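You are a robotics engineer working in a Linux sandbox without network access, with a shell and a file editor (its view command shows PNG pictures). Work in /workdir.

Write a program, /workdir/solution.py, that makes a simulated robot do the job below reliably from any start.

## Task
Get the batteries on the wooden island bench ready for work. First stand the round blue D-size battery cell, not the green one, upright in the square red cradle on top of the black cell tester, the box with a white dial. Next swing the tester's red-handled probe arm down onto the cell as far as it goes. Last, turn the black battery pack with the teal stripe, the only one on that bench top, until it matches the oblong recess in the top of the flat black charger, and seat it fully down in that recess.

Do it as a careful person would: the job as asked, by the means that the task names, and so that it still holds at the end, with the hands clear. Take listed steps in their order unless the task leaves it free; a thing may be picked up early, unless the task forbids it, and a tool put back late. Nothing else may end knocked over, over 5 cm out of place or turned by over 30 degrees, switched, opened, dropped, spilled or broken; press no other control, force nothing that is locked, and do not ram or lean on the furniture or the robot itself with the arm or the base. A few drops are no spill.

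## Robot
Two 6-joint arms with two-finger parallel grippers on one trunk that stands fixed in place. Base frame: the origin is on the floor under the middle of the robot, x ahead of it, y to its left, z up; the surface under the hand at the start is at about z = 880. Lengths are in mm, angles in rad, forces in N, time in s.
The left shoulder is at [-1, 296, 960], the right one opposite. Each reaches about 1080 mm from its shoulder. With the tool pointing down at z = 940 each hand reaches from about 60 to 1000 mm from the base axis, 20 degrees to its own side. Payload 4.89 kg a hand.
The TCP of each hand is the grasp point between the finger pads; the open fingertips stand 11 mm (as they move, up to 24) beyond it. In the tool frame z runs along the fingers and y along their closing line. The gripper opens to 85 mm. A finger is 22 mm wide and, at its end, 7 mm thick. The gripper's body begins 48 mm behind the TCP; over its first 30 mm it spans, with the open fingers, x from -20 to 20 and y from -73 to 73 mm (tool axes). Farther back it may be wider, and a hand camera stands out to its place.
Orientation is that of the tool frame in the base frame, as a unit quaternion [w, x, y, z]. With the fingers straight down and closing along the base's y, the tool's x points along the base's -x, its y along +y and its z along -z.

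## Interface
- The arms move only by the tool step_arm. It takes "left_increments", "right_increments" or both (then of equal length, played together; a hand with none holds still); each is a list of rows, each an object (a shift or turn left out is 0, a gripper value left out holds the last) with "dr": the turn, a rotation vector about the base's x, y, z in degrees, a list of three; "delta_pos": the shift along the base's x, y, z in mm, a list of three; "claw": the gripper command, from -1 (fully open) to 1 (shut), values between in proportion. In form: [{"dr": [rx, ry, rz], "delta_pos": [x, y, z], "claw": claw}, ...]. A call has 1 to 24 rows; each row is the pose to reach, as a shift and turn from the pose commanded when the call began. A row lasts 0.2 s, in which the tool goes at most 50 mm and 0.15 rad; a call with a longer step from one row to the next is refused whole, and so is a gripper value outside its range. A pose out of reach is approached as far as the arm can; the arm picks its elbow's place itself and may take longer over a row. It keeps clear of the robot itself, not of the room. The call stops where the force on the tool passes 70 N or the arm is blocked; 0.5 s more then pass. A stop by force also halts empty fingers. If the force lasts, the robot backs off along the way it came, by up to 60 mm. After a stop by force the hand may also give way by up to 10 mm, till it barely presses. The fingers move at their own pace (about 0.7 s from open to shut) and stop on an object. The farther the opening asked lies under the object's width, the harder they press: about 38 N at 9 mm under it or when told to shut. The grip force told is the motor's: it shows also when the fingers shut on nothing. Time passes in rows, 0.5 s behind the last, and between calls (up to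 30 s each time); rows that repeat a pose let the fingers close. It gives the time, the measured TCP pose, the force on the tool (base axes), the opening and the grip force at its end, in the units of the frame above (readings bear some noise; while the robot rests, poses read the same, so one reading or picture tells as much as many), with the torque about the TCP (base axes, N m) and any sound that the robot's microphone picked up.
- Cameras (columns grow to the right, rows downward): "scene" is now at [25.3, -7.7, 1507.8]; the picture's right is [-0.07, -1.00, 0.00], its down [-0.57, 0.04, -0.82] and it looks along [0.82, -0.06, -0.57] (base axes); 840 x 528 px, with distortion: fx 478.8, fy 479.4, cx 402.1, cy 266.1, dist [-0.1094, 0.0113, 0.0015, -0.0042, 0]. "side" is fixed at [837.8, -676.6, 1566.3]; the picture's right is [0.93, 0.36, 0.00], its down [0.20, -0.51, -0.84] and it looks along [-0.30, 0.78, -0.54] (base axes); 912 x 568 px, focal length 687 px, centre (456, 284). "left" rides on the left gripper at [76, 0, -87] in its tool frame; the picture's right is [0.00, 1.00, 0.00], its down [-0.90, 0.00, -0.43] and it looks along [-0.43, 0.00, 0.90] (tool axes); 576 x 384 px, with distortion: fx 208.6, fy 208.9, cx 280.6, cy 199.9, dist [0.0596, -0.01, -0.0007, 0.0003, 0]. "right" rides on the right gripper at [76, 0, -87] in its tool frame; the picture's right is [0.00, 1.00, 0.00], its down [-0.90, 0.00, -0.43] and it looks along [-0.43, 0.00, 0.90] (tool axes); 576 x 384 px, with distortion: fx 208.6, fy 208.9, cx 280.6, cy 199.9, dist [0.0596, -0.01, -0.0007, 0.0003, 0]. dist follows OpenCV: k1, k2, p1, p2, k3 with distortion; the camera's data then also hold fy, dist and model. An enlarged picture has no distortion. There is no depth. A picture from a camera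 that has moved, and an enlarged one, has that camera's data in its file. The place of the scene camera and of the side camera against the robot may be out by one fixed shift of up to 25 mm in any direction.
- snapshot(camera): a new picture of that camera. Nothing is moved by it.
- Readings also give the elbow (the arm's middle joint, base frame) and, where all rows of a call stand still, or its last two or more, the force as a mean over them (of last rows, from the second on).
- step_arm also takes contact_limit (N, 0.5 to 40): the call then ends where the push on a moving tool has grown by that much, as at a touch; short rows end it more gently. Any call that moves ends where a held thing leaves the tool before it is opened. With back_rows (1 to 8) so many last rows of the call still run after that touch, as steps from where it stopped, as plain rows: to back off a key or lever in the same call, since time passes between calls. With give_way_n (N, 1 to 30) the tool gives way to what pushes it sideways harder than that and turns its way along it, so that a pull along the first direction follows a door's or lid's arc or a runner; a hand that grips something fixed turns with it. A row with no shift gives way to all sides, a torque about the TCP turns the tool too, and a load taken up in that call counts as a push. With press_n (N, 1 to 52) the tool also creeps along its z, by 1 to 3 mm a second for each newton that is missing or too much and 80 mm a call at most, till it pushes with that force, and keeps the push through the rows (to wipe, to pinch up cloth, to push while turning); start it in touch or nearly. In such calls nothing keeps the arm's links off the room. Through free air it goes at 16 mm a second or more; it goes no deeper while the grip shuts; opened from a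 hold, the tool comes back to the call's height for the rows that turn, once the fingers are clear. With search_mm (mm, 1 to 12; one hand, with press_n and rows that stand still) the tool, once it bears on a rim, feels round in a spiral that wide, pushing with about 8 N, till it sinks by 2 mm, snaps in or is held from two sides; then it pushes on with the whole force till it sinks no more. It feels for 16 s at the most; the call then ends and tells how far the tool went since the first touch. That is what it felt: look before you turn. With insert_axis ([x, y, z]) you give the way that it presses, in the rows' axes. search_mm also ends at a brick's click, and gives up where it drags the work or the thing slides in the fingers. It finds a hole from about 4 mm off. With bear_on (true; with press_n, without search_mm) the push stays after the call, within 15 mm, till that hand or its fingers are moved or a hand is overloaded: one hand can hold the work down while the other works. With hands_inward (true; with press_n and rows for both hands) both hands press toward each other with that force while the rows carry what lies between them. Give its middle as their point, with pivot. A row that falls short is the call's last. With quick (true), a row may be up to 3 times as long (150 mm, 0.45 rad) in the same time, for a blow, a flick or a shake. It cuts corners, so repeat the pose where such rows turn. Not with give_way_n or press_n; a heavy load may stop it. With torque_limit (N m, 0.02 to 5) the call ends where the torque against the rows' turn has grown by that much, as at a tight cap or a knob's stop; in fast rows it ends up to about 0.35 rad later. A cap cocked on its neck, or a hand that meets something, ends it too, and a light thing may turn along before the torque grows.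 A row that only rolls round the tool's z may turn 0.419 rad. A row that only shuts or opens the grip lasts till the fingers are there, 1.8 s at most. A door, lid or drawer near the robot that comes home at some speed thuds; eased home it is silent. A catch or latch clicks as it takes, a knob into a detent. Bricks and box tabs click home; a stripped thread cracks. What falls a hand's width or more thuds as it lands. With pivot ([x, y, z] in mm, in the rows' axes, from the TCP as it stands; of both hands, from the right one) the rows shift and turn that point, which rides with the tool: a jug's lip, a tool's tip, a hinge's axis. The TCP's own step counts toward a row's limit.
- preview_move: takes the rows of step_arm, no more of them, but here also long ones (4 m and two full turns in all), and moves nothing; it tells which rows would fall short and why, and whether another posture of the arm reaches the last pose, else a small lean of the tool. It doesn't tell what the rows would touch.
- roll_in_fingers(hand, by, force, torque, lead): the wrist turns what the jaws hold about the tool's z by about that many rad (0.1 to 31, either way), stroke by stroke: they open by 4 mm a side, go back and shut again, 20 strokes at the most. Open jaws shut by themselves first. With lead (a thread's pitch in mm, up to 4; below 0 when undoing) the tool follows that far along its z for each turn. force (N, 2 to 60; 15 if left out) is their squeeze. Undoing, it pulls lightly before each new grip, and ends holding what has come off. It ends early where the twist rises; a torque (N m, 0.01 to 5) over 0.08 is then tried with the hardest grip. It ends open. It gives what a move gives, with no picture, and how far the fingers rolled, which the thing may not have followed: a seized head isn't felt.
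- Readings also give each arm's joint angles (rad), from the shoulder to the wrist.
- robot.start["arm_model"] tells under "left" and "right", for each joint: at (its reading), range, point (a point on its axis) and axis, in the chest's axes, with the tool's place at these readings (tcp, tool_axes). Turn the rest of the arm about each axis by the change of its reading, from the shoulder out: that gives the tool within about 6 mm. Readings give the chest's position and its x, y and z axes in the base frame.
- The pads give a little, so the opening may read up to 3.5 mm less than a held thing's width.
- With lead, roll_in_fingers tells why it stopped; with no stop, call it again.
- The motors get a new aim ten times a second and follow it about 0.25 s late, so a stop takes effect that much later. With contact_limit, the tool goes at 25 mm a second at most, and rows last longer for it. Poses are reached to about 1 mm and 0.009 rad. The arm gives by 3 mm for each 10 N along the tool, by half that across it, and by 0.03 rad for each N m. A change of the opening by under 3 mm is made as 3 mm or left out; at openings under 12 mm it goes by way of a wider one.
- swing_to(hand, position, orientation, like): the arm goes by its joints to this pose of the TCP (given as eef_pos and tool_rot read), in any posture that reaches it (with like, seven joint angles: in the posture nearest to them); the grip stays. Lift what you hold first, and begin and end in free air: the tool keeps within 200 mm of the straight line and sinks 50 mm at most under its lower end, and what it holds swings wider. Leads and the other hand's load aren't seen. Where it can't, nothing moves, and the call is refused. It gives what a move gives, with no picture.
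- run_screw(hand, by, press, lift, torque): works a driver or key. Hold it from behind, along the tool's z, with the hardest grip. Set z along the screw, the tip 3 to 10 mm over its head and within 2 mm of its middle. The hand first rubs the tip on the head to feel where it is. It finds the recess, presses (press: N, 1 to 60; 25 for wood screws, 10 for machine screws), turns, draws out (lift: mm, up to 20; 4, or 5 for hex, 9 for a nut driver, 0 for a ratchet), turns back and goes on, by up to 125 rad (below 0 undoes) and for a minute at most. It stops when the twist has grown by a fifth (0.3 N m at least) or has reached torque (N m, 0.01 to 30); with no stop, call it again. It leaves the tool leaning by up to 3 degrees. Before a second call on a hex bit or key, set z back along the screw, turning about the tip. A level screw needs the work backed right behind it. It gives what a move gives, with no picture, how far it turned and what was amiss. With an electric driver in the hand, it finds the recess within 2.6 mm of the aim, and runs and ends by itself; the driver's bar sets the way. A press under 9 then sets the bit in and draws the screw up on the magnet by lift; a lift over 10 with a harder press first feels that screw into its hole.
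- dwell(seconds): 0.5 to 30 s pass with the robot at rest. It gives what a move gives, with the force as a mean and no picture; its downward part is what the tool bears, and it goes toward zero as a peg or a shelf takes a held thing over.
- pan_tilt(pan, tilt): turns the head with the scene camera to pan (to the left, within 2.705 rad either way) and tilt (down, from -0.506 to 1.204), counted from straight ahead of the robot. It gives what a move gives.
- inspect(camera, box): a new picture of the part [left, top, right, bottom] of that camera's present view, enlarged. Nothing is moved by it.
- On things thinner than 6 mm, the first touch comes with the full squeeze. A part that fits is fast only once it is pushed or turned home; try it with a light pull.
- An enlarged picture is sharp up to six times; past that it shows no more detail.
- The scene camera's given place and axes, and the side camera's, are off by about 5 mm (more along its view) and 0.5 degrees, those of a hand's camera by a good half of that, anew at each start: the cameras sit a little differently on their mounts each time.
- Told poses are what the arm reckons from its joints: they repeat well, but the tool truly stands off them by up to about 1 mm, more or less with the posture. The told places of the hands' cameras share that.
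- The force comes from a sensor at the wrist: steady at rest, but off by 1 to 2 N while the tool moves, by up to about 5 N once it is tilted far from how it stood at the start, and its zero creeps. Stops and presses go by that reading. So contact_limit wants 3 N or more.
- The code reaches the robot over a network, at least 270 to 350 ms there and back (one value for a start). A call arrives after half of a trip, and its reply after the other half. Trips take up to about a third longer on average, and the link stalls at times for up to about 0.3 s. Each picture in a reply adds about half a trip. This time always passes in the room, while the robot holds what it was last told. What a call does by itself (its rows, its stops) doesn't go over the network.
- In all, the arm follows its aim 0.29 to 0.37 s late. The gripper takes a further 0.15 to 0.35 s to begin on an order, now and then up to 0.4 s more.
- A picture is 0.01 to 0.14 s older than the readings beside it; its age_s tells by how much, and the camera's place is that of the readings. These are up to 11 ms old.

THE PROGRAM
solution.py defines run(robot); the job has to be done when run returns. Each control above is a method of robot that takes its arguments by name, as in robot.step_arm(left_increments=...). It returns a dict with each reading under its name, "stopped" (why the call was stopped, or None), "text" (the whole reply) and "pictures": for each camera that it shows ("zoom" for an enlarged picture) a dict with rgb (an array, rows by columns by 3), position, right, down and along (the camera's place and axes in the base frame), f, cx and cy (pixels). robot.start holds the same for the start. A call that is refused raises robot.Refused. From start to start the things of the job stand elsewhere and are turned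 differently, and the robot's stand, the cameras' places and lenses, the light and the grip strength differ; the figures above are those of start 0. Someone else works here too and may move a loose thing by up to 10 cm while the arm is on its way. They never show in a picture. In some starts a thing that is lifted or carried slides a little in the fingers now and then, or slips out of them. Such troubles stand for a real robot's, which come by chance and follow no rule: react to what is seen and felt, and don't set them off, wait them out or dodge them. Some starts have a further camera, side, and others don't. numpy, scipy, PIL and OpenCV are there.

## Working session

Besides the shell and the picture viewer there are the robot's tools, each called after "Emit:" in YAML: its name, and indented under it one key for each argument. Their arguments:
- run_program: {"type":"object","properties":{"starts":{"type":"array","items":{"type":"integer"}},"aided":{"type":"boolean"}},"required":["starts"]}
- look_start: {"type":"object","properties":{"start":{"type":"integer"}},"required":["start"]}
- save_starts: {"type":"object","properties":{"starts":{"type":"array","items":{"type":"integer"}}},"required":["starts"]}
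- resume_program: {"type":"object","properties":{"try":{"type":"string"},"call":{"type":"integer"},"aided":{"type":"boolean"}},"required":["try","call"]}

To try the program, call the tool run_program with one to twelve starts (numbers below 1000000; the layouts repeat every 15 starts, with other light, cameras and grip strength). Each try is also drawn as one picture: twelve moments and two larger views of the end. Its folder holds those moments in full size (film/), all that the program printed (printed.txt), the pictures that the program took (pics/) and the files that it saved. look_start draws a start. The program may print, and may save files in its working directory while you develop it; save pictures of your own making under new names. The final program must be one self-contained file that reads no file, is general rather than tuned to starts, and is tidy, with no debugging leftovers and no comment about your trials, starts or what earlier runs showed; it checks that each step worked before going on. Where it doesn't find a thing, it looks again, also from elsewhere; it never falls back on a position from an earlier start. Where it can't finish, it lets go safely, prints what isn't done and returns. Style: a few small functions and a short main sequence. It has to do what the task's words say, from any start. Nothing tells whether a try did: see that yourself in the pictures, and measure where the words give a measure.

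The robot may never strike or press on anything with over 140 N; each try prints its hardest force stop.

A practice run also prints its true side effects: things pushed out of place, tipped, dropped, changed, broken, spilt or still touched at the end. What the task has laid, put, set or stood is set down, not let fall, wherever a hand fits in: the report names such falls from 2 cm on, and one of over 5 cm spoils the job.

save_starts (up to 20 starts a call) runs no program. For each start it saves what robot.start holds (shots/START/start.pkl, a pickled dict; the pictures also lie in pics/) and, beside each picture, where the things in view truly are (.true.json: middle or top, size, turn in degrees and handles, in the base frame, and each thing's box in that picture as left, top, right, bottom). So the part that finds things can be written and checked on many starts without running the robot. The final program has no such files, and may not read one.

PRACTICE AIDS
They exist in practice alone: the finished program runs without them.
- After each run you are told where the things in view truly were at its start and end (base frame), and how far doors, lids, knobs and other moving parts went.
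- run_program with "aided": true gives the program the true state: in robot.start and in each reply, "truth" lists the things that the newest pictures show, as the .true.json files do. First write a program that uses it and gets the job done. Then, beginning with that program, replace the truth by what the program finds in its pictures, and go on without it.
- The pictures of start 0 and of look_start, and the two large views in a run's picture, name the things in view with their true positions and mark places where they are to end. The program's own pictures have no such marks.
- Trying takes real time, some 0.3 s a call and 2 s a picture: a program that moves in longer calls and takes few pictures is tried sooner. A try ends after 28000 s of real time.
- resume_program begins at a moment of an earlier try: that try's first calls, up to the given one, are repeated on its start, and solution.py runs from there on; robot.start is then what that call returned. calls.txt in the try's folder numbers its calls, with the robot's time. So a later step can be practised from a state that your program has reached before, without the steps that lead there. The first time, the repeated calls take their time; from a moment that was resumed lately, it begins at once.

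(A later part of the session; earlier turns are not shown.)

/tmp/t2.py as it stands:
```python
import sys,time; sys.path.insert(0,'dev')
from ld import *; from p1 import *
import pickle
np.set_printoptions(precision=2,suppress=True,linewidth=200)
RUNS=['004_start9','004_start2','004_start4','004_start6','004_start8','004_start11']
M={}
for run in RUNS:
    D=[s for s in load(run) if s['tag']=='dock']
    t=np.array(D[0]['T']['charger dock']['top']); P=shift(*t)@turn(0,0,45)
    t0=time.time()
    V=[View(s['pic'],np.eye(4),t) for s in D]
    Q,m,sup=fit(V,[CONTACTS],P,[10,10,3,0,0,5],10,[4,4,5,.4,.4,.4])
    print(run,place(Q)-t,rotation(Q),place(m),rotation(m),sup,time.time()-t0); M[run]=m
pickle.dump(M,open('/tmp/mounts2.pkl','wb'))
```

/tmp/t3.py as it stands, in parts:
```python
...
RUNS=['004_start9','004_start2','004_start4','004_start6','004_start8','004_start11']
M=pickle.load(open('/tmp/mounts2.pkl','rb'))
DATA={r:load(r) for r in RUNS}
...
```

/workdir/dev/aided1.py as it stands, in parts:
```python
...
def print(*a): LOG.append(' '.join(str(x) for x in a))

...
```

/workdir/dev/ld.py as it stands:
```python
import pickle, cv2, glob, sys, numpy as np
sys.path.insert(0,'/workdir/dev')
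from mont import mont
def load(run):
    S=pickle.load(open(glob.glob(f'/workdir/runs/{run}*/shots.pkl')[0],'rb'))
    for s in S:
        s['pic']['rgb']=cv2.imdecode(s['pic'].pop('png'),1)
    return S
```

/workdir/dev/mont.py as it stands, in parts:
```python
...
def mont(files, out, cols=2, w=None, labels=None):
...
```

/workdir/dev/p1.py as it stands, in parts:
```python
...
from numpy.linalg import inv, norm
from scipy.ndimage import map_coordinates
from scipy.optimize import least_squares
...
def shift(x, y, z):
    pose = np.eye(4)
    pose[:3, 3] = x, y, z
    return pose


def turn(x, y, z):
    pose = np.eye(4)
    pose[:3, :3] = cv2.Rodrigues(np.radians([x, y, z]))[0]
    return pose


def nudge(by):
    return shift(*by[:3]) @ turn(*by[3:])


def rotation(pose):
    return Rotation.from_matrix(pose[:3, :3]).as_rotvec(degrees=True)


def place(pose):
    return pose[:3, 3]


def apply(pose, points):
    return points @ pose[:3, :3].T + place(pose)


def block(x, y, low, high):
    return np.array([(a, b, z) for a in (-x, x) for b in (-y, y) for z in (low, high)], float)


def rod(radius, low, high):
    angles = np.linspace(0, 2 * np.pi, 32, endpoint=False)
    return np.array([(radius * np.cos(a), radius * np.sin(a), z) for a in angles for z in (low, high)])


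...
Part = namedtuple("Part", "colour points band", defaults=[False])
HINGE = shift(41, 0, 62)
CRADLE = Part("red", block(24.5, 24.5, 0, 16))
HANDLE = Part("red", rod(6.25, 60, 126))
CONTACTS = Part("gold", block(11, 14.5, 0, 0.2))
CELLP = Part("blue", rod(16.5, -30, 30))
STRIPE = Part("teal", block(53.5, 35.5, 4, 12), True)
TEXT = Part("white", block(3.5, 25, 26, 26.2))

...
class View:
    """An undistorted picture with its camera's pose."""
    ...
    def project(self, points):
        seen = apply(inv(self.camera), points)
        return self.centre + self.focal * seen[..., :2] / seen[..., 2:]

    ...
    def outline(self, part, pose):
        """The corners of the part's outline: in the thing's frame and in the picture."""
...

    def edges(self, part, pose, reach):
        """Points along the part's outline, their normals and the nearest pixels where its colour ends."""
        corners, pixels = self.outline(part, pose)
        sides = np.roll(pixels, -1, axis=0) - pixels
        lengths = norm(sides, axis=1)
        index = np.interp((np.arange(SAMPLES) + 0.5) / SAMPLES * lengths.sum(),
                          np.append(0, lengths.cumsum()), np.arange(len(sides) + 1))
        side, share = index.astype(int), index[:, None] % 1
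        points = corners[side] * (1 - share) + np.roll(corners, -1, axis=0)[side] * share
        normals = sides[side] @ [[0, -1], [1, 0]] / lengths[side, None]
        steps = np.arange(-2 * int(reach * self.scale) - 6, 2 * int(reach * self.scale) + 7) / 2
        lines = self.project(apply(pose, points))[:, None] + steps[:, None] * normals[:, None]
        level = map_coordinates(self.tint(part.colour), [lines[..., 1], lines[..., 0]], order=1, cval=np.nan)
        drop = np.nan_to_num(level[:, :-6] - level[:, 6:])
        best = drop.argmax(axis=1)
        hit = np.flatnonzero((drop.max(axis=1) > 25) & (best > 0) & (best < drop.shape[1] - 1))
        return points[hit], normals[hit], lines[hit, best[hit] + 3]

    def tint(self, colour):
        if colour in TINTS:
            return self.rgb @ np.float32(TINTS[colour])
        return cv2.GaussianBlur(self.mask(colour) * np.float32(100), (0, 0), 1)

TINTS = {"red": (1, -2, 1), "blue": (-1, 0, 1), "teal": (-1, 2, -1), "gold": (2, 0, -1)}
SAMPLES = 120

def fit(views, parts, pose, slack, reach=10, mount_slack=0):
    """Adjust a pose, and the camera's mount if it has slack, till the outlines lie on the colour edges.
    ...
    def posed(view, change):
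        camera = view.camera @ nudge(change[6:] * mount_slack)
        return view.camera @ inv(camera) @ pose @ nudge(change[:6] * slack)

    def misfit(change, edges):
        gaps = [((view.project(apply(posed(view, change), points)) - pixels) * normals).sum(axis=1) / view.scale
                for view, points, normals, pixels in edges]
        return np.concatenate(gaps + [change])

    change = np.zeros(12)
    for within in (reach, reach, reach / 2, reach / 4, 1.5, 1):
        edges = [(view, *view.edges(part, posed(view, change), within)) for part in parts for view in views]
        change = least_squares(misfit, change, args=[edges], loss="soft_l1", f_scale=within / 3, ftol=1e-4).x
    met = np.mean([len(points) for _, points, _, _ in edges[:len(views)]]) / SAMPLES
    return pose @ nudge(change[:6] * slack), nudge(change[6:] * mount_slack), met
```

View /tmp/a.png

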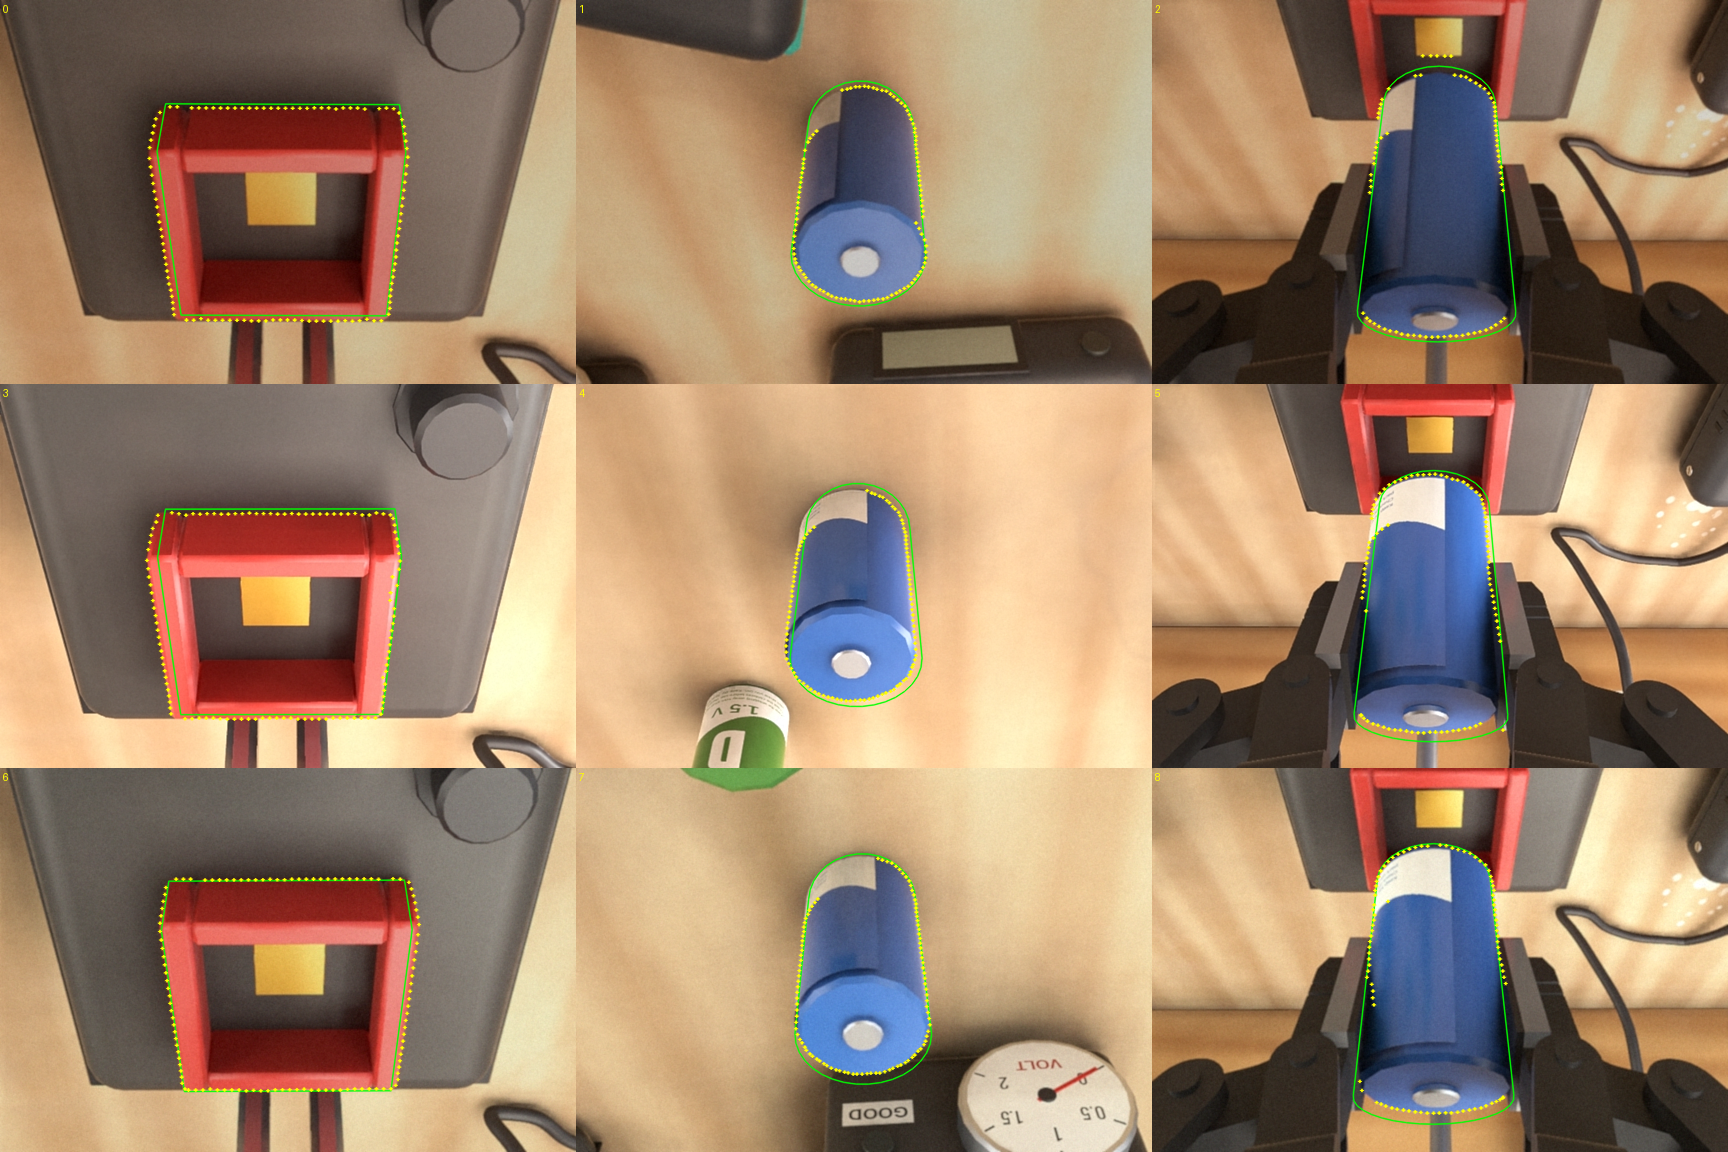

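```bash
cd /workdir; python - <<'E'
s=open('dev/p1.py').read()
s=s.replace('block(24.5, 24.5, 0, 16)','block(25.5, 25.5, 1.2, 15.5)').replace('rod(6.25, 60, 126)','rod(6.25, 64, 125)')
s=s.replace('rod(16.5, -30, 30)','np.vstack([rod(16.4, -28, 26), rod(15, -29.5, 28)])').replace('block(53.5, 35.5, 4, 12)','block(53.3, 35, 3.5, 13)').replace('block(3.5, 25, 26, 26.2)','block(3.1, 23, 27, 27.1)').replace('block(11, 14.5, 0, 0.2)','block(11, 14.5, 0.2, 0.3)')
open('dev/p1.py','w').write(s)
E
cat > /tmp/t5.py <<'E'
import sys; sys.path.insert(0,'/tmp')
from t3 import *
rng=np.random.default_rng(0)
def test(tags,name,parts,slack,pert,reach=10):
    print('==',name,tags,slack)
    E=[]
    for r in RUNS:
        for s in DATA[r]:
            if s['tag'] not in tags: continue
            t=s['T'][name]; c=np.array(t.get('centre',t.get('top')))
            R=s['pose'][1]; ty=np.degrees(np.arctan2(-R[1,0],-R[0,0]))
            yaw=ty if 'blue' in name else (t['yaw']+90-ty+90)%180-90+ty
            p=shift(*c)@turn(0,0,yaw)
            v=View(s['pic'],M[r],c)
            out=[]
            for k in range(4):
                q,_,met=fit([v],parts,p@nudge(rng.uniform(-1,1,6)*pert),np.array(slack,float),reach)
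                d=inv(p)@q; out.append(np.r_[place(d),rotation(d),met])
            out=np.array(out); E.append(out.mean(0))
            print(r[4:].ljust(8),s['tag'].ljust(10),out.mean(0).round(1),'sd',out.std(0).round(1).max(),'met',out[:,6].mean().round(2),'tilt',t.get('tilt'),'gap',s['gap'])
    print('mean',np.mean(E,0),'sd',np.std(E,0))
if __name__=='__main__':
    test(['cradle'],'cell tester cradle',[CRADLE],[8,8,0,0,0,4],[4,4,0,0,0,4])
    test(['cell'],'blue d cell',[CELLP],[8,8,0,0,0,0],[5,5,0,0,0,0])
    test(['cell'],'blue d cell',[CELLP],[8,8,8,5,5,0],[5,5,5,5,5,0])
    test(['cellheld2','cellin','celldone'],'blue d cell',[CELLP],[4,2,8,1,3,0],[2,1,8,0,3,0])
    test(['pack'],'battery pack',[STRIPE,TEXT],[8,8,0,0,0,5],[5,5,0,0,0,5])
    test(['packheld2','packin','packdone'],'battery pack',[STRIPE,TEXT],[4,2,8,1,3,1],[2,1,8,0,3,0])
E
python /tmp/t5.py
```

```text
== cell tester cradle ['cradle'] [8, 8, 0, 0, 0, 4]
start9   cradle     [ 1.2 -0.6  0.   0.   0.  -0.   1. ] sd 0.0 met 0.98 tilt None gap 85.2
start2   cradle     [ 1.3 -1.3  0.   0.   0.  -0.1  1. ] sd 0.0 met 1.0 tilt None gap 85.3
start4   cradle     [-0.4  0.5  0.   0.   0.  -0.   1. ] sd 0.0 met 0.97 tilt None gap 85.1
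start6   cradle     [-1.7 -0.8  0.   0.   0.  -0.3  1. ] sd 0.0 met 0.97 tilt None gap 85.2
start8   cradle     [-0.3  0.9  0.   0.   0.   0.   1. ] sd 0.1 met 0.96 tilt None gap 85.1
start11  cradle     [ 1.6  0.5  0.   0.   0.  -0.   1. ] sd 0.0 met 0.98 tilt None gap 85.3
mean [ 0.3  -0.14  0.    0.    0.   -0.08  0.98] sd [1.17 0.83 0.   0.   0.   0.12 0.01]
== blue d cell ['cell'] [8, 8, 0, 0, 0, 0]
start9   cell       [ 1.2  0.4  0.   0.   0.  -0.   0.9] sd 0.0 met 0.87 tilt 0 gap 56.4
start2   cell       [ 1.2 -1.3  0.   0.   0.  -0.   0.8] sd 0.0 met 0.84 tilt 0 gap 56.0
start4   cell       [-0.3 -0.2  0.   0.   0.  -0.   0.8] sd 0.0 met 0.83 tilt 0 gap 56.0
start6   cell       [-2.4 -0.2  0.   0.   0.   0.   0.8] sd 0.0 met 0.78 tilt 0 gap 56.4
start8   cell       [-0.7  1.5  0.   0.   0.   0.   0.9] sd 0.0 met 0.93 tilt 0 gap 56.3
start11  cell       [ 2.   0.6  0.   0.   0.  -0.   0.7] sd 0.0 met 0.7 tilt 0 gap 56.4
mean [ 0.18  0.12  0.    0.    0.   -0.    0.83] sd [1.46 0.85 0.   0.   0.   0.   0.07]
== blue d cell ['cell'] [8, 8, 8, 5, 5, 0]
start9   cell       [-0.8  0.3  2.6 -0.2 -0.2 -0.   0.9] sd 0.1 met 0.88 tilt 0 gap 56.4
start2   cell       [-0.5 -1.4  2.4 -0.1 -2.5  0.   0.8] sd 0.7 met 0.8 tilt 0 gap 56.0
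start4   cell       [-0.9 -0.2  1.2 -0.  -2.3  0.   0.8] sd 0.5 met 0.8 tilt 0 gap 56.0
start6   cell       [ -0.5   0.6   2.5   2.5 -13.4   0.2   0.9] sd 0.2 met 0.89 tilt 0 gap 56.4
start8   cell       [-1.7  1.5  1.5  0.3  0.1  0.   0.9] sd 0.1 met 0.93 tilt 0 gap 56.3
start11  cell       [  2.6   1.4   3.8   2.7 -14.3  -0.2   0.9] sd 0.3 met 0.9 tilt 0 gap 56.4
mean [-0.31  0.37  2.34  0.87 -5.41  0.02  0.87] sd [1.36 0.97 0.83 1.21 6.04 0.11 0.05]
== blue d cell ['cellheld2', 'cellin', 'celldone'] [4, 2, 8, 1, 3, 0]
start9   cellheld2  [-1.  -0.4  1.7 -0.3  0.7  0.   0.6] sd 0.7 met 0.63 tilt 0 gap 32.4
start9   cellin     [ -1.2   2.2   3.4   4.5 -12.1  -0.    0.4] sd 26.8 met 0.41 tilt 0 gap 32.4
start9   celldone   [  0.4   0.2   3.1  -0.  -10.2  -0.    0.8] sd 0.1 met 0.81 tilt 0 gap 50.4
start2   cellheld2  [-1.6 -1.2  0.7 -0.8 -0.8  0.   0.8] sd 0.3 met 0.79 tilt 0 gap 32.1
start2   cellin     [ -1.7  -1.3   1.9   0.9 -12.3  -0.    0.6] sd 23.9 met 0.62 tilt 0 gap 32.1
start2   celldone   [ -0.3  -1.3   3.5   0.  -13.1   0.    0.9] sd 0.1 met 0.91 tilt 0 gap 50.0
start4   cellheld2  [-1.5  0.4  0.5 -0.6  1.1  0.   0.8] sd 0.5 met 0.76 tilt 0 gap 31.9
start4   cellin     [-2.  -0.3  0.5  0.7  7.2  0.   0.4] sd 23.5 met 0.44 tilt 0 gap 31.9
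start4   celldone   [ -0.6  -0.1   2.   -0.  -12.    0.    0.9] sd 0.1 met 0.91 tilt 0 gap 50.0
start6   cellheld2  [ 3.5  0.7 -1.2  1.2 -2.1  0.   0.7] sd 11.0 met 0.75 tilt 0 gap 31.9
start6   cellin     [11.7  1.5 -3.6  0.4  3.1 -0.   0.6] sd 1.5 met 0.57 tilt 0 gap 31.9
start6   celldone   [ -2.5  -0.6   3.    0.4 -13.1  -0.    0.9] sd 0.0 met 0.87 tilt 0 gap 49.9
start8   cellheld2  [-0.1  0.   0.2 -0.   0.9 -0.   0. ] sd 4.6 met 0.0 tilt 0 gap 0.0
start11  cellheld2  [22.8  4.  -6.   3.1 -9.7  0.   0.5] sd 14.0 met 0.52 tilt 0 gap 32.1
start11  cellin     [15.7  2.2 -3.6 -0.1  3.   0.   0.5] sd 12.6 met 0.51 tilt 0 gap 32.1
start11  celldone   [ -0.3   0.1   4.3   0.4 -14.3   0.    0.8] sd 0.2 met 0.85 tilt 0 gap 50.0
mean [ 2.58  0.38  0.65  0.61 -5.25  0.    0.65] sd [7.21 1.42 2.84 1.32 7.18 0.01 0.23]
== battery pack ['pack'] [8, 8, 0, 0, 0, 5]
start9   pack       [ 0.9 -0.6  0.   0.   0.  -0.3  0.9] sd 0.0 met 0.92 tilt 0 gap 85.2
start2   pack       [ 0.8 -0.2  0.   0.   0.  -0.4  0.9] sd 0.0 met 0.92 tilt 0 gap 85.3
start4   pack       [-0.7 -1.1  0.   0.   0.   0.   0.9] sd 0.0 met 0.88 tilt 0 gap 85.1
start6   pack       [-1.3 -0.5  0.   0.   0.  -0.   0.9] sd 0.0 met 0.89 tilt 0 gap 85.2
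start8   pack       [-1.3 -0.1  0.   0.   0.  -0.5  0.9] sd 0.0 met 0.91 tilt 0 gap 85.1
start11  pack       [0.9 1.  0.  0.  0.  0.1 0.9] sd 0.0 met 0.91 tilt 0 gap 85.3
mean [-0.1  -0.23  0.    0.    0.   -0.18  0.9 ] sd [1.02 0.63 0.   0.   0.   0.21 0.01]
== battery pack ['packheld2', 'packin', 'packdone'] [4, 2, 8, 1, 3, 1]
start9   packheld2  [ 1.2  0.2 -0.2  0.3 -0.6  0.4  0.9] sd 0.0 met 0.92 tilt 0 gap 69.9
start9   packin     [ 1.4  0.4  0.1 -0.1 -0.5 -0.1  0.9] sd 0.0 met 0.92 tilt 0 gap 69.9
start9   packdone   [ 0.1  0.1 -0.1  0.3  1.5 -0.   0.9] sd 0.1 met 0.92 tilt 0 gap 85.2
start2   packheld2  [ 1.9  0.1 -0.5 -0.1 -0.3 -0.   0.9] sd 0.0 met 0.92 tilt 0 gap 70.0
start2   packin     [ 1.7 -1.2 -0.7  0.1 -0.8  0.   0.9] sd 0.0 met 0.92 tilt 0 gap 70.0
start2   packdone   [ 0.5 -0.6 -1.6  0.1  0.7 -0.   0.9] sd 0.1 met 0.94 tilt 0 gap 85.3
start4   packheld2  [ 1.3  0.3 -1.5 -0.4 -0.5 -0.1  0.9] sd 0.0 met 0.92 tilt 1 gap 69.9
start4   packin     [ 0.7 -0.2 -1.7  0.5 -0.4  0.   0.9] sd 0.0 met 0.92 tilt 0 gap 69.9
start4   packdone   [-0.2  0.  -2.4  0.2  0.9 -0.2  0.9] sd 0.1 met 0.93 tilt 0 gap 85.1
start6   packheld2  [ 0.3 -1.2 -1.3  0.3 -0.2  0.   0.9] sd 0.0 met 0.93 tilt 1 gap 70.1
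start6   packin     [ 0.  -0.8 -1.8 -0.  -0.7 -0.5  0.9] sd 0.0 met 0.92 tilt 0 gap 70.1
start6   packdone   [-0.5 -0.9 -2.   0.1  0.3 -0.5  1. ] sd 0.1 met 0.95 tilt 0 gap 85.2
start8   packheld2  [-0.4  0.5 -1.2  0.6 -1.7 -0.3  0.9] sd 0.1 met 0.9 tilt 3 gap 70.0
start8   packin     [ 0.6  0.6 -1.4  0.3  0.1 -0.2  0.9] sd 0.1 met 0.92 tilt 0 gap 70.0
start8   packdone   [-0.4  1.3 -2.   0.   1.4 -0.4  0.9] sd 0.1 met 0.92 tilt 0 gap 85.1
start11  packheld2  [ 2.8 -0.1 -1.1  0.1 -1.   0.4  0.9] sd 0.0 met 0.93 tilt 0 gap 70.0
start11  packin     [ 2.7 -0.2 -1.2  0.1 -0.7 -0.   0.9] sd 0.1 met 0.92 tilt 0 gap 70.0
start11  packdone   [ 2.   0.6 -1.1  0.2  0.1 -0.1  0.9] sd 0.1 met 0.92 tilt 0 gap 85.3
mean [ 0.88 -0.07 -1.21  0.14 -0.13 -0.09  0.92] sd [1.02 0.66 0.68 0.21 0.81 0.24 0.01]
```

```bash
cd /workdir; python - <<'E'
s=open('dev/p1.py').read()
a=s.index('    def edges('); b=s.index('    def tint(')
s=s[:a]+'''    def profiles(self, part, pose, steps):
        """Points along the part's outline, their normals and how its tint drops at steps along each normal."""
        corners, pixels = self.outline(part, pose)
        sides = np.roll(pixels, -1, axis=0) - pixels
        lengths = norm(sides, axis=1)
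        spots = np.arange(0.5, lengths.sum(), self.scale)
        index = np.interp(spots, np.append(0, lengths.cumsum()), np.arange(len(sides) + 1))
        side, share = index.astype(int), index[:, None] % 1
        points = corners[side] * (1 - share) + np.roll(corners, -1, axis=0)[side] * share
        normals = sides[side] @ [[0, -1], [1, 0]] / lengths[side, None]
        lines = self.project(apply(pose, points))[:, None] + steps[:, None] * normals[:, None]
        level = map_coordinates(self.tint(part.colour), [lines[..., 1], lines[..., 0]], order=1, cval=np.nan)
        return points, normals, np.nan_to_num(level[:, :-6] - level[:, 6:])

    def edges(self, parts, pose, reach, within):
        """Match the outlines to colour edges: all shifted together up to reach, then each point on its own."""
        far = int((reach + within) * self.scale * 3) + 6
        steps = np.arange(-far, far + 1) / 2
        points, normals, drop = map(np.concatenate, zip(*(self.profiles(part, pose, steps) for part in parts)))
        steps, rows = steps[3:-3], np.arange(len(points))
        shifts = np.mgrid[-reach:reach + 1, -reach:reach + 1].reshape(2, -1).T * self.scale
        offsets = shifts @ normals.T
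        votes = maximum_filter1d(drop.clip(15, 45), int(4 * self.scale) | 1)
        expected = offsets[votes[rows, np.searchsorted(steps, offsets)].sum(axis=1).argmax()]
        near = abs(steps - expected[:, None]) <= within * self.scale + 0.5
        peaks = drop * (near & (drop >= maximum_filter1d(drop, 3)))
        pixels = self.project(apply(pose, points)) + steps[peaks.argmax(axis=1), None] * normals
        hit = peaks.max(axis=1) > 25
        return points[hit], normals[hit], pixels[hit], hit.mean()

'''+s[b:]
s=s.replace('import map_coordinates','import map_coordinates, maximum_filter1d')
s=s.replace('"gold": (2, 0, -1)}','"gold": (2, 0, -1), "steel": (1, 0, -1)}')
a=s.index('    def misfit(')
s=s[:a]+'''    def misfit(change, edges):
        gaps = [((view.project(apply(posed(view, change), points)) - pixels) * normals).sum(axis=1) / view.scale
                for view, (points, normals, pixels, _) in zip(views, edges)]
        return np.concatenate(gaps + [change])

    change = np.zeros(12)
    for search, within in ((reach, 2.5), (2, 2), (0, 1.5), (0, 1)):
        edges = [view.edges(parts, posed(view, change), search, within) for view in views]
        change = least_squares(misfit, change, args=[edges], loss=LOSS, f_scale=within / 2, ftol=1e-4).x
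    return pose @ nudge(change[:6] * slack), nudge(change[6:] * mount_slack), np.mean([e[3] for e in edges])
LOSS='soft_l1'
'''
s=s.replace('STRIPE =','UPPER = Part("blue", np.vstack([rod(16.4, -10, 26), rod(15, 0, 28)]))\nNUB = Part("steel", rod(4.6, 28, 30))\nSTRIPE =')
open('dev/p1.py','w').write(s)
E
cat > /tmp/t4.py <<'E'
import sys; sys.path.insert(0,'/tmp')
from t3 import *
def draw(im,v,parts,p,col=(0,255,0),reach=0,within=1):
    for part in parts:
        c,px=v.outline(part,p)
        cv2.polylines(im,[(px*16).astype(np.int32)],True,col,1,cv2.LINE_AA,4)
    for q in v.edges(parts,p,reach,within)[2]: cv2.circle(im,tuple((q*16).astype(int)),20,(255,255,0),-1,cv2.LINE_AA,4)
if __name__=='__main__':
  I=[]
  for r in RUNS[1::2]:
    for s in DATA[r]:
        if s['tag'] in('cell','cellheld2','cellin','celldone'):
            p=shift(*s['T']['blue d cell']['centre']); parts=[CELLP,UPPER,NUB]
            v=View(s['pic'],M[r],place(p)); p=fit([v],parts,p,np.array([3,3,0.3,0,0,0]),3)[0]
            im=s['pic']['rgb'].copy(); draw(im,v,parts,p); I.append(im[:,100:-100])
  mont(I,'/tmp/a.png',4)
E
python /tmp/t2.py; python /tmp/t4.py
```

```text
004_start9 [ 0.65 -0.02  1.01] [ 0.    0.   45.01] [1.93 0.54 1.19] [ 0.24  0.15 -0.24] 0.9458514574734561 0.14029598236083984
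004_start2 [ 1.4  -0.5   0.74] [ 0.  0. 45.] [ 3.17 -3.05 -0.77] [-0.01 -0.01 -0.15] 0.9515396256455533 0.1343696117401123
004_start4 [-0.65 -0.08 -0.42] [ 0.    0.   44.94] [ 0.31 -1.95  3.9 ] [0.02 0.01 0.03] 0.9461986890178379 0.13693952560424805
004_start6 [-0.67 -1.66 -0.19] [ 0.    0.   44.82] [-1.2  -0.48  5.5 ] [-0.04  0.12  0.33] 0.9471887852313529 0.1277787685394287
004_start8 [-0.9   0.24 -0.13] [ 0.  0. 45.] [ 0.58  4.16 -2.54] [ 0.45 -0.05 -0.02] 0.9494777699754502 0.12529587745666504
004_start11 [0.27 1.48 0.6 ] [ 0.   0.  45.1] [-1.   -2.28  1.4 ] [ 0.14 -0.08 -0.03] 0.9433904637369821 0.12230777740478516
```

View /tmp/a.png

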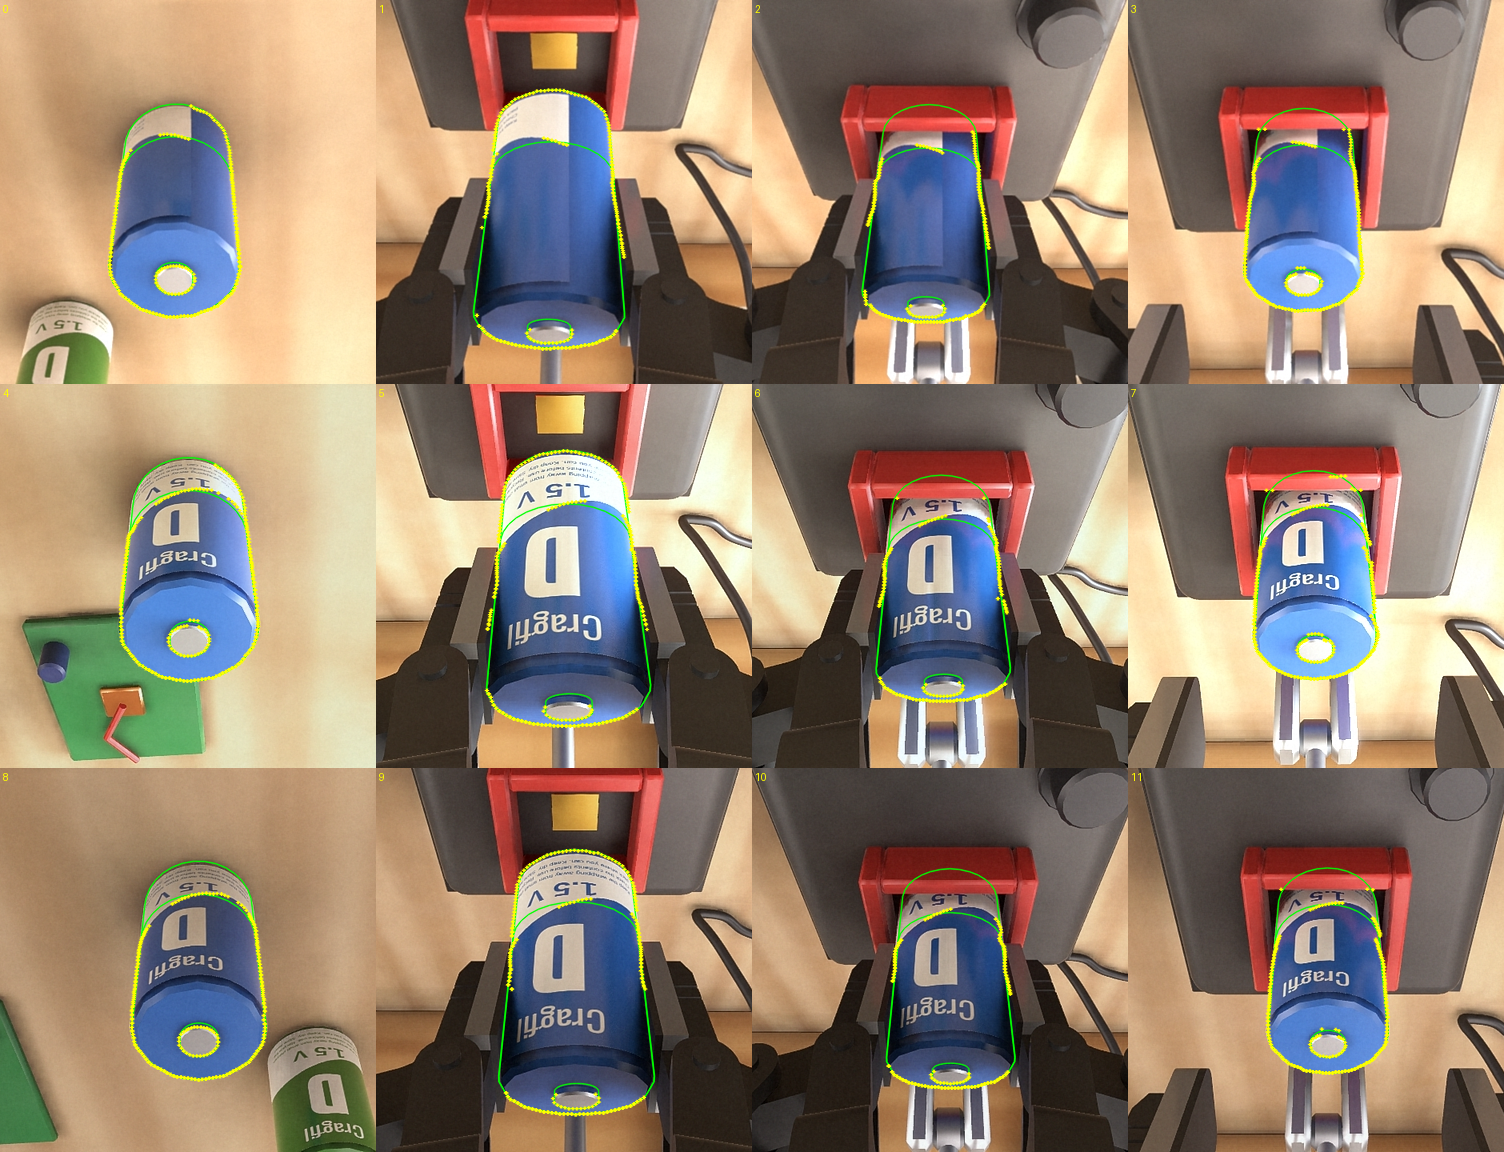

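```bash
cd /workdir; sed -i 's/NUB = Part("steel", rod(4.6, 28, 30))/NUB = Part("steel", rod(4.7, 29.5, 30))/' dev/p1.py; cat > /tmp/t6.py <<'E'
import sys; sys.path.insert(0,'/tmp')
from t5 import *
import p1
for loss in ('cauchy',):
    p1.LOSS=loss
    test(['cell'],'blue d cell',[CELLP,NUB],[8,8,8,5,5,0],[5,5,5,5,5,0])
    test(['cellheld0','cellheld2','cellin','celldone'],'blue d cell',[CELLP,NUB],[3,2,8,1,2,0],[2,1,10,0,3,0])
E
python /tmp/t6.py
```

```text
== blue d cell ['cell'] [8, 8, 8, 5, 5, 0]
start9   cell       [-1.   0.3  3.  -0.2 -0.7  0.   0.9] sd 0.0 met 0.89 tilt 0 gap 56.4
start2   cell       [-0.9 -1.4  2.4 -0.3 -0.8 -0.   0.9] sd 0.0 met 0.86 tilt 0 gap 56.0
start4   cell       [-1.6 -0.3  1.6 -0.3 -0.8  0.   0.9] sd 0.0 met 0.85 tilt 0 gap 56.0
start6   cell       [-4.2 -0.3  2.4  0.3 -0.7 -0.   0.8] sd 0.0 met 0.82 tilt 0 gap 56.4
start8   cell       [-2.   1.4  1.8  0.4 -0.3 -0.   0.9] sd 0.0 met 0.94 tilt 0 gap 56.3
start11  cell       [-1.6  0.5  3.5  0.2 -0.  -0.   0.7] sd 0.1 met 0.72 tilt 0 gap 56.4
mean [-1.89  0.05  2.44  0.01 -0.54 -0.    0.85] sd [1.09 0.88 0.66 0.3  0.29 0.01 0.07]
== blue d cell ['cellheld0', 'cellheld2', 'cellin', 'celldone'] [3, 2, 8, 1, 2, 0]
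start9   cellheld0  [-1.4 -0.1 -0.7  1.2 -8.4  0.   0.4] sd 7.8 met 0.43 tilt 0 gap 32.4
start9   cellheld2  [-1.2 -0.4  1.8 -0.2 -0.2  0.   0.7] sd 0.1 met 0.67 tilt 0 gap 32.4
start9   cellin     [ 0.3  2.3  1.4  3.2 -0.6  0.1  0.4] sd 11.8 met 0.42 tilt 0 gap 32.4
start9   celldone   [-1.1  0.1  2.6 -0.2 -1.2  0.   0.7] sd 0.4 met 0.75 tilt 0 gap 50.4
start2   cellheld0  [-0.7 -1.1  1.1 -0.4 -0.2  0.   0.7] sd 0.1 met 0.68 tilt 0 gap 32.1
start2   cellheld2  [-1.5 -1.3  0.7 -0.5 -0.6  0.   0.8] sd 0.0 met 0.82 tilt 0 gap 32.1
start2   cellin     [-0.7 -1.2  4.4 -1.1 -0.9 -0.   0.6] sd 6.3 met 0.57 tilt 0 gap 32.1
start2   celldone   [-0.8 -1.4  2.  -0.2 -2.7  0.   0.8] sd 2.5 met 0.83 tilt 0 gap 50.0
start4   cellheld0  [-2.4 -0.1  0.2 -0.4 -0.8 -0.   0.7] sd 0.0 met 0.66 tilt 0 gap 31.9
start4   cellheld2  [-1.5  0.3  1.1 -0.4  2.7 -0.   0.8] sd 5.2 met 0.76 tilt 0 gap 31.9
start4   cellin     [-0.5 -0.4 -0.3 -0.7 -0.8  0.   0.6] sd 0.1 met 0.56 tilt 0 gap 31.9
start4   celldone   [-1.7 -0.3  1.  -0.7 -1.   0.   0.8] sd 0.4 met 0.8 tilt 0 gap 50.0
start6   cellheld0  [-3.3 -0.8  0.2  0.3 -0.2 -0.   0.7] sd 0.1 met 0.71 tilt 0 gap 31.9
start6   cellheld2  [-1.5 -0.5 -0.5  0.1  0.2  0.   0.8] sd 2.8 met 0.77 tilt 0 gap 31.9
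start6   cellin     [-0.2 -0.  -0.1  0.5 -0.2 -0.   0.6] sd 5.3 met 0.57 tilt 0 gap 31.9
start6   celldone   [-3.4 -0.8  1.8 -0.3 -2.   0.   0.8] sd 0.2 met 0.81 tilt 0 gap 49.9
start8   cellheld0  [-2.   1.1  1.   0.5 -0.4 -0.   0.7] sd 0.1 met 0.72 tilt 0 gap 32.8
start8   cellheld2  [-0.5 -0.3  0.1  0.   0.1 -0.   0. ] sd 3.5 met 0.0 tilt 0 gap 0.0
start11  cellheld0  [-1.   0.3  0.9  0.2 -0.2 -0.   0.5] sd 0.1 met 0.53 tilt 0 gap 32.1
start11  cellheld2  [-1.4  0.2 -4.3 -0.1  2.7 -0.   0.8] sd 8.9 met 0.75 tilt 0 gap 32.1
start11  cellin     [-0.4 -0.2  0.9 -0.1 -0.5  0.   0.5] sd 0.1 met 0.5 tilt 0 gap 32.1
start11  celldone   [-1.7  0.   3.3  0.2 -3.6  0.   0.7] sd 5.7 met 0.74 tilt 0 gap 50.0
mean [-1.29 -0.21  0.84  0.03 -0.85  0.    0.64] sd [0.89 0.81 1.64 0.84 2.13 0.01 0.18]
```

```bash
cd /workdir; python - <<'E'
s=open('dev/p1.py').read()
a=s.index('    def edges('); b=s.index('    def tint(')
s=s[:a]+'''    def edges(self, parts, pose, slack, within):
        """Match the outlines to colour edges: all together by trying nudges, then each point on its own."""
        far = int((2 * max(slack) + within) * self.scale * 2) + 6
        steps = np.arange(-far, far + 1) / 2
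        points, normals, drop = map(np.concatenate, zip(*(self.profiles(part, pose, steps) for part in parts)))
        steps, pixels = steps[3:-3], self.project(apply(pose, points))
        slopes = [((self.project(apply(pose @ nudge(unit), points)) - pixels) * normals).sum(axis=1)
                  for unit in np.eye(6)]
        offsets = (NUDGES * slack @ slopes).clip(steps[0], steps[-1])
        votes = maximum_filter1d(drop.clip(15, 45), int(2 * within * self.scale) | 1)
        votes = votes[np.arange(len(points)), np.rint(2 * (offsets - steps[0])).astype(int)].sum(axis=1)
        expected = offsets[np.argmax(votes - 50 * (NUDGES ** 2).sum(axis=1))]
        near = abs(steps - expected[:, None]) <= within * self.scale + 0.5
        peaks = drop * (near & (drop >= maximum_filter1d(drop, 3)))
        pixels += steps[peaks.argmax(axis=1), None] * normals
        hit = peaks.max(axis=1) > 25
        return points[hit], normals[hit], pixels[hit], hit.mean()

'''+s[b:]
s=s.replace('SAMPLES = 120','NUDGES = np.random.default_rng(0).normal(size=(3000, 6))')
s=s.replace('((reach, 2.5), (2, 2), (0, 1.5), (0, 1))','((1, 2.5), (0.3, 1.5), (0, 1.5), (0, 1))').replace('search, within) for view','search * slack, within) for view')
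s=s.replace("    change = np.zeros(12)\n","    change, slack = np.zeros(12), np.array(slack, float)\n").replace("LOSS='soft_l1'","LOSS='cauchy'")
s=s.replace('np.vstack([rod(16.4, -28, 26), rod(15, -29.5, 28)])','np.vstack([rod(16.5, -28.5, 27), rod(15, -30, 28.5)])').replace('rod(4.7, 29.5, 30)','rod(4.7, 30.5, 31)')
open('dev/p1.py','w').write(s)
E
python /tmp/t2.py; python /tmp/t6.py
```

```text
004_start9 [ 0.63 -0.03  1.08] [ 0.    0.   45.02] [1.92 0.58 1.14] [ 0.24  0.15 -0.25] 0.9458514574734561 0.1673874855041504
004_start2 [ 1.4  -0.5   0.75] [ 0.  0. 45.] [ 3.18 -3.05 -0.78] [-0.01 -0.01 -0.15] 0.9515396256455533 0.17403125762939453
004_start4 [-0.63 -0.06 -0.47] [ 0.    0.   44.92] [ 0.31 -1.96  3.95] [0.03 0.01 0.04] 0.9461986890178379 0.17206120491027832
004_start6 [-0.63 -1.62 -0.38] [ 0.    0.   44.79] [-1.15 -0.54  5.66] [-0.04  0.11  0.36] 0.9471887852313529 0.1876082420349121
004_start8 [-0.91  0.24 -0.1 ] [ 0.    0.   44.99] [ 0.59  4.2  -2.56] [ 0.45 -0.05 -0.03] 0.9494777699754502 0.17930221557617188
004_start11 [0.27 1.49 0.57] [ 0.   0.  45.1] [-0.99 -2.29  1.42] [ 0.14 -0.08 -0.02] 0.9433904637369821 0.14748644828796387
== blue d cell ['cell'] [8, 8, 8, 5, 5, 0]
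start9   cell       [-0.3  0.3  1.7 -0.2 -1.4  0.   0.9] sd 0.0 met 0.9 tilt 0 gap 56.4
start2   cell       [-0.1 -1.4  1.1 -0.2 -1.6 -0.   0.9] sd 0.0 met 0.86 tilt 0 gap 56.0
start4   cell       [-0.8 -0.2  0.3 -0.2 -1.6  0.   0.9] sd 0.0 met 0.85 tilt 0 gap 56.0
start6   cell       [-1.7  0.1  0.2  1.  -3.9 -0.   0.8] sd 4.2 met 0.82 tilt 0 gap 56.4
start8   cell       [-1.3  1.4  0.5  0.5 -1.   0.   0.9] sd 0.0 met 0.94 tilt 0 gap 56.3
start11  cell       [-0.5  0.6  2.   0.3 -1.3  0.   0.7] sd 0.0 met 0.73 tilt 0 gap 56.4
mean [-0.81  0.12  0.98  0.18 -1.78 -0.    0.85] sd [0.56 0.87 0.69 0.45 0.97 0.02 0.06]
== blue d cell ['cellheld0', 'cellheld2', 'cellin', 'celldone'] [3, 2, 8, 1, 2, 0]
start9   cellheld0  [-0.2  0.1  1.  -0.3 -2.3 -0.   0.6] sd 0.0 met 0.56 tilt 0 gap 32.4
start9   cellheld2  [-0.5 -0.4  1.  -0.2 -2.   0.   0.7] sd 0.0 met 0.67 tilt 0 gap 32.4
start9   cellin     [-0.4  0.3  1.  -0.4 -2.4 -0.   0.4] sd 0.2 met 0.45 tilt 0 gap 32.4
start9   celldone   [ 0.6  0.1  1.1 -0.1 -3.2  0.   0.8] sd 0.6 met 0.76 tilt 0 gap 50.4
start2   cellheld0  [ 0.2 -1.1  0.2 -0.4 -2.   0.   0.7] sd 0.0 met 0.71 tilt 0 gap 32.1
start2   cellheld2  [-0.7 -1.3 -0.1 -0.5 -2.3  0.   0.8] sd 0.0 met 0.81 tilt 0 gap 32.1
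start2   cellin     [-0.1 -1.4  0.1 -0.8 -2.3 -0.   0.6] sd 0.0 met 0.64 tilt 0 gap 32.1
start2   celldone   [ 0.1 -1.4  0.9 -0.1 -3.8  0.   0.8] sd 2.1 met 0.82 tilt 0 gap 50.0
start4   cellheld0  [-1.7 -0.1 -0.7 -0.3 -2.6 -0.   0.7] sd 0.1 met 0.66 tilt 0 gap 31.9
start4   cellheld2  [-1.2  0.3 -0.1 -0.4 -2.  -0.   0.8] sd 0.1 met 0.79 tilt 0 gap 31.9
start4   cellin     [-0.1 -0.4 -1.1 -0.6 -2.3  0.   0.6] sd 0.1 met 0.56 tilt 0 gap 31.9
start4   celldone   [-0.4 -0.3 -0.3 -0.6 -2.8  0.   0.8] sd 0.3 met 0.81 tilt 0 gap 50.0
start6   cellheld0  [-2.4 -0.7 -0.8  0.6 -2.  -0.   0.7] sd 0.0 met 0.7 tilt 0 gap 31.9
start6   cellheld2  [-2.2 -0.3  0.1  0.1 -2.1  0.   0.8] sd 0.0 met 0.84 tilt 0 gap 31.9
start6   cellin     [-2.9 -0.3 -0.1 -0.1 -1.4  0.   0.6] sd 0.1 met 0.57 tilt 0 gap 31.9
start6   celldone   [-0.2 -0.6  0.1  0.2 -8.2  0.   0.9] sd 2.8 met 0.87 tilt 0 gap 49.9
start8   cellheld0  [-1.4  1.1  0.2  0.4 -2.2 -0.   0.7] sd 0.0 met 0.73 tilt 0 gap 32.8
start8   cellheld2  [-0.5 -0.3  0.1  0.   0.1 -0.   0. ] sd 3.5 met 0.0 tilt 0 gap 0.0
start11  cellheld0  [-0.1  0.4 -0.   0.3 -2.1 -0.   0.5] sd 0.0 met 0.54 tilt 0 gap 32.1
start11  cellheld2  [-0.   0.3 -0.   0.  -1.8 -0.   0.8] sd 0.1 met 0.77 tilt 0 gap 32.1
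start11  cellin     [ 0.  -0.2  0.1  0.  -2.  -0.   0.5] sd 0.1 met 0.5 tilt 0 gap 32.1
start11  celldone   [-0.3  0.   1.9  0.2 -4.9  0.   0.7] sd 4.9 met 0.74 tilt 0 gap 50.0
mean [-0.65 -0.29  0.21 -0.13 -2.57 -0.    0.66] sd [0.9  0.62 0.68 0.36 1.52 0.   0.18]
```

```bash
cd /workdir; python - <<'E'
s=open('dev/p1.py').read()
s=s.replace("def misfit(change, edges):","def misfit(change, edges, limit):").replace("return np.concatenate(gaps + [change])","return np.append(limit * np.tanh(np.concatenate(gaps) / limit), 1.5 * change)")
s=s.replace("args=[edges], loss=LOSS, f_scale=within / 2, ftol=1e-4)","args=(edges, within), ftol=1e-4)").replace("votes - 50 *","votes - 100 *")
open('dev/p1.py','w').write(s)
E
cat > /tmp/t7.py <<'E'
import sys; sys.path.insert(0,'/tmp')
from t3 import *
G=[]
for r in RUNS:
    for s in DATA[r]:
        if s['tag'] in('cell','cellheld0','cellheld1','cellheld2') and s['gap']>20 and s['T']['blue d cell']['tilt']==0:
            c=np.array(s['T']['blue d cell']['centre']); R=s['pose'][1]; ty=np.degrees(np.arctan2(-R[1,0],-R[0,0]))
            G.append((s['tag'],View(s['pic'],M[r],c),shift(*c)@turn(0,0,ty)))
for r,zl,zt,rt,nz in [(16.5,-30,28.5,15,31),(16.5,-30,28,15,30),(16.7,-30,28,15,30),(16.6,-30,28,15.3,30.5),(16.6,-29.5,28,15.3,30.5),(16.6,-29.3,28,15.3,30.5),(16.7,-29.3,28.2,15.3,30.5)]:
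    parts=[Part('blue',np.vstack([rod(r,zl+1.5,zt-1.5),rod(rt,zl,zt)])),Part('steel',rod(4.7,nz-.5,nz))]
    out={}
    for tag,v,p in G:
        q,_,met=fit([v],parts,p,[5,5,8,3,3,0]); d=inv(p)@q
        out.setdefault(tag=='cell',[]).append(np.r_[place(d)[[0,2]],rotation(d)[1],met])
    print((r,zl,zt,rt,nz),[ (np.mean(o,0),np.std(o,0)[:3]) for o in out.values()])
E
python /tmp/t7.py
```

```text
(16.5, -30, 28.5, 15, 31) [(array([-0.98,  0.94, -1.21,  0.85]), array([1.06, 0.63, 0.21])), (array([-0.92,  0.01, -1.9 ,  0.71]), array([0.98, 0.54, 0.2 ]))]
(16.5, -30, 28, 15, 30) [(array([-0.94,  1.31, -0.44,  0.85]), array([1.07, 0.67, 0.25])), (array([-1.  ,  0.66, -0.42,  0.71]), array([0.92, 0.54, 0.21]))]
(16.7, -30, 28, 15, 30) [(array([ 0.07,  0.09, -0.24,  0.85]), array([1.11, 0.66, 0.21])), (array([-0.52,  0.5 , -0.4 ,  0.71]), array([0.91, 0.55, 0.21]))]
(16.6, -30, 28, 15.3, 30.5) [(array([-0.61,  0.81, -0.86,  0.85]), array([1.09, 0.64, 0.19])), (array([-0.88,  0.39, -1.48,  0.71]), array([0.95, 0.54, 0.2 ]))]
(16.6, -29.5, 28, 15.3, 30.5) [(array([-0.7 ,  0.82, -0.69,  0.85]), array([1.11, 0.63, 0.21])), (array([-1.32,  0.51, -1.35,  0.71]), array([0.91, 0.55, 0.19]))]
(16.6, -29.3, 28, 15.3, 30.5) [(array([-0.74,  0.85, -0.64,  0.85]), array([1.12, 0.62, 0.22])), (array([-1.49,  0.55, -1.29,  0.71]), array([0.9 , 0.56, 0.19]))]
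(16.7, -29.3, 28.2, 15.3, 30.5) [(array([-0.15,  0.01, -0.36,  0.85]), array([1.12, 0.65, 0.2 ])), (array([-0.96,  0.25, -0.82,  0.71]), array([0.9 , 0.55, 0.21]))]
```

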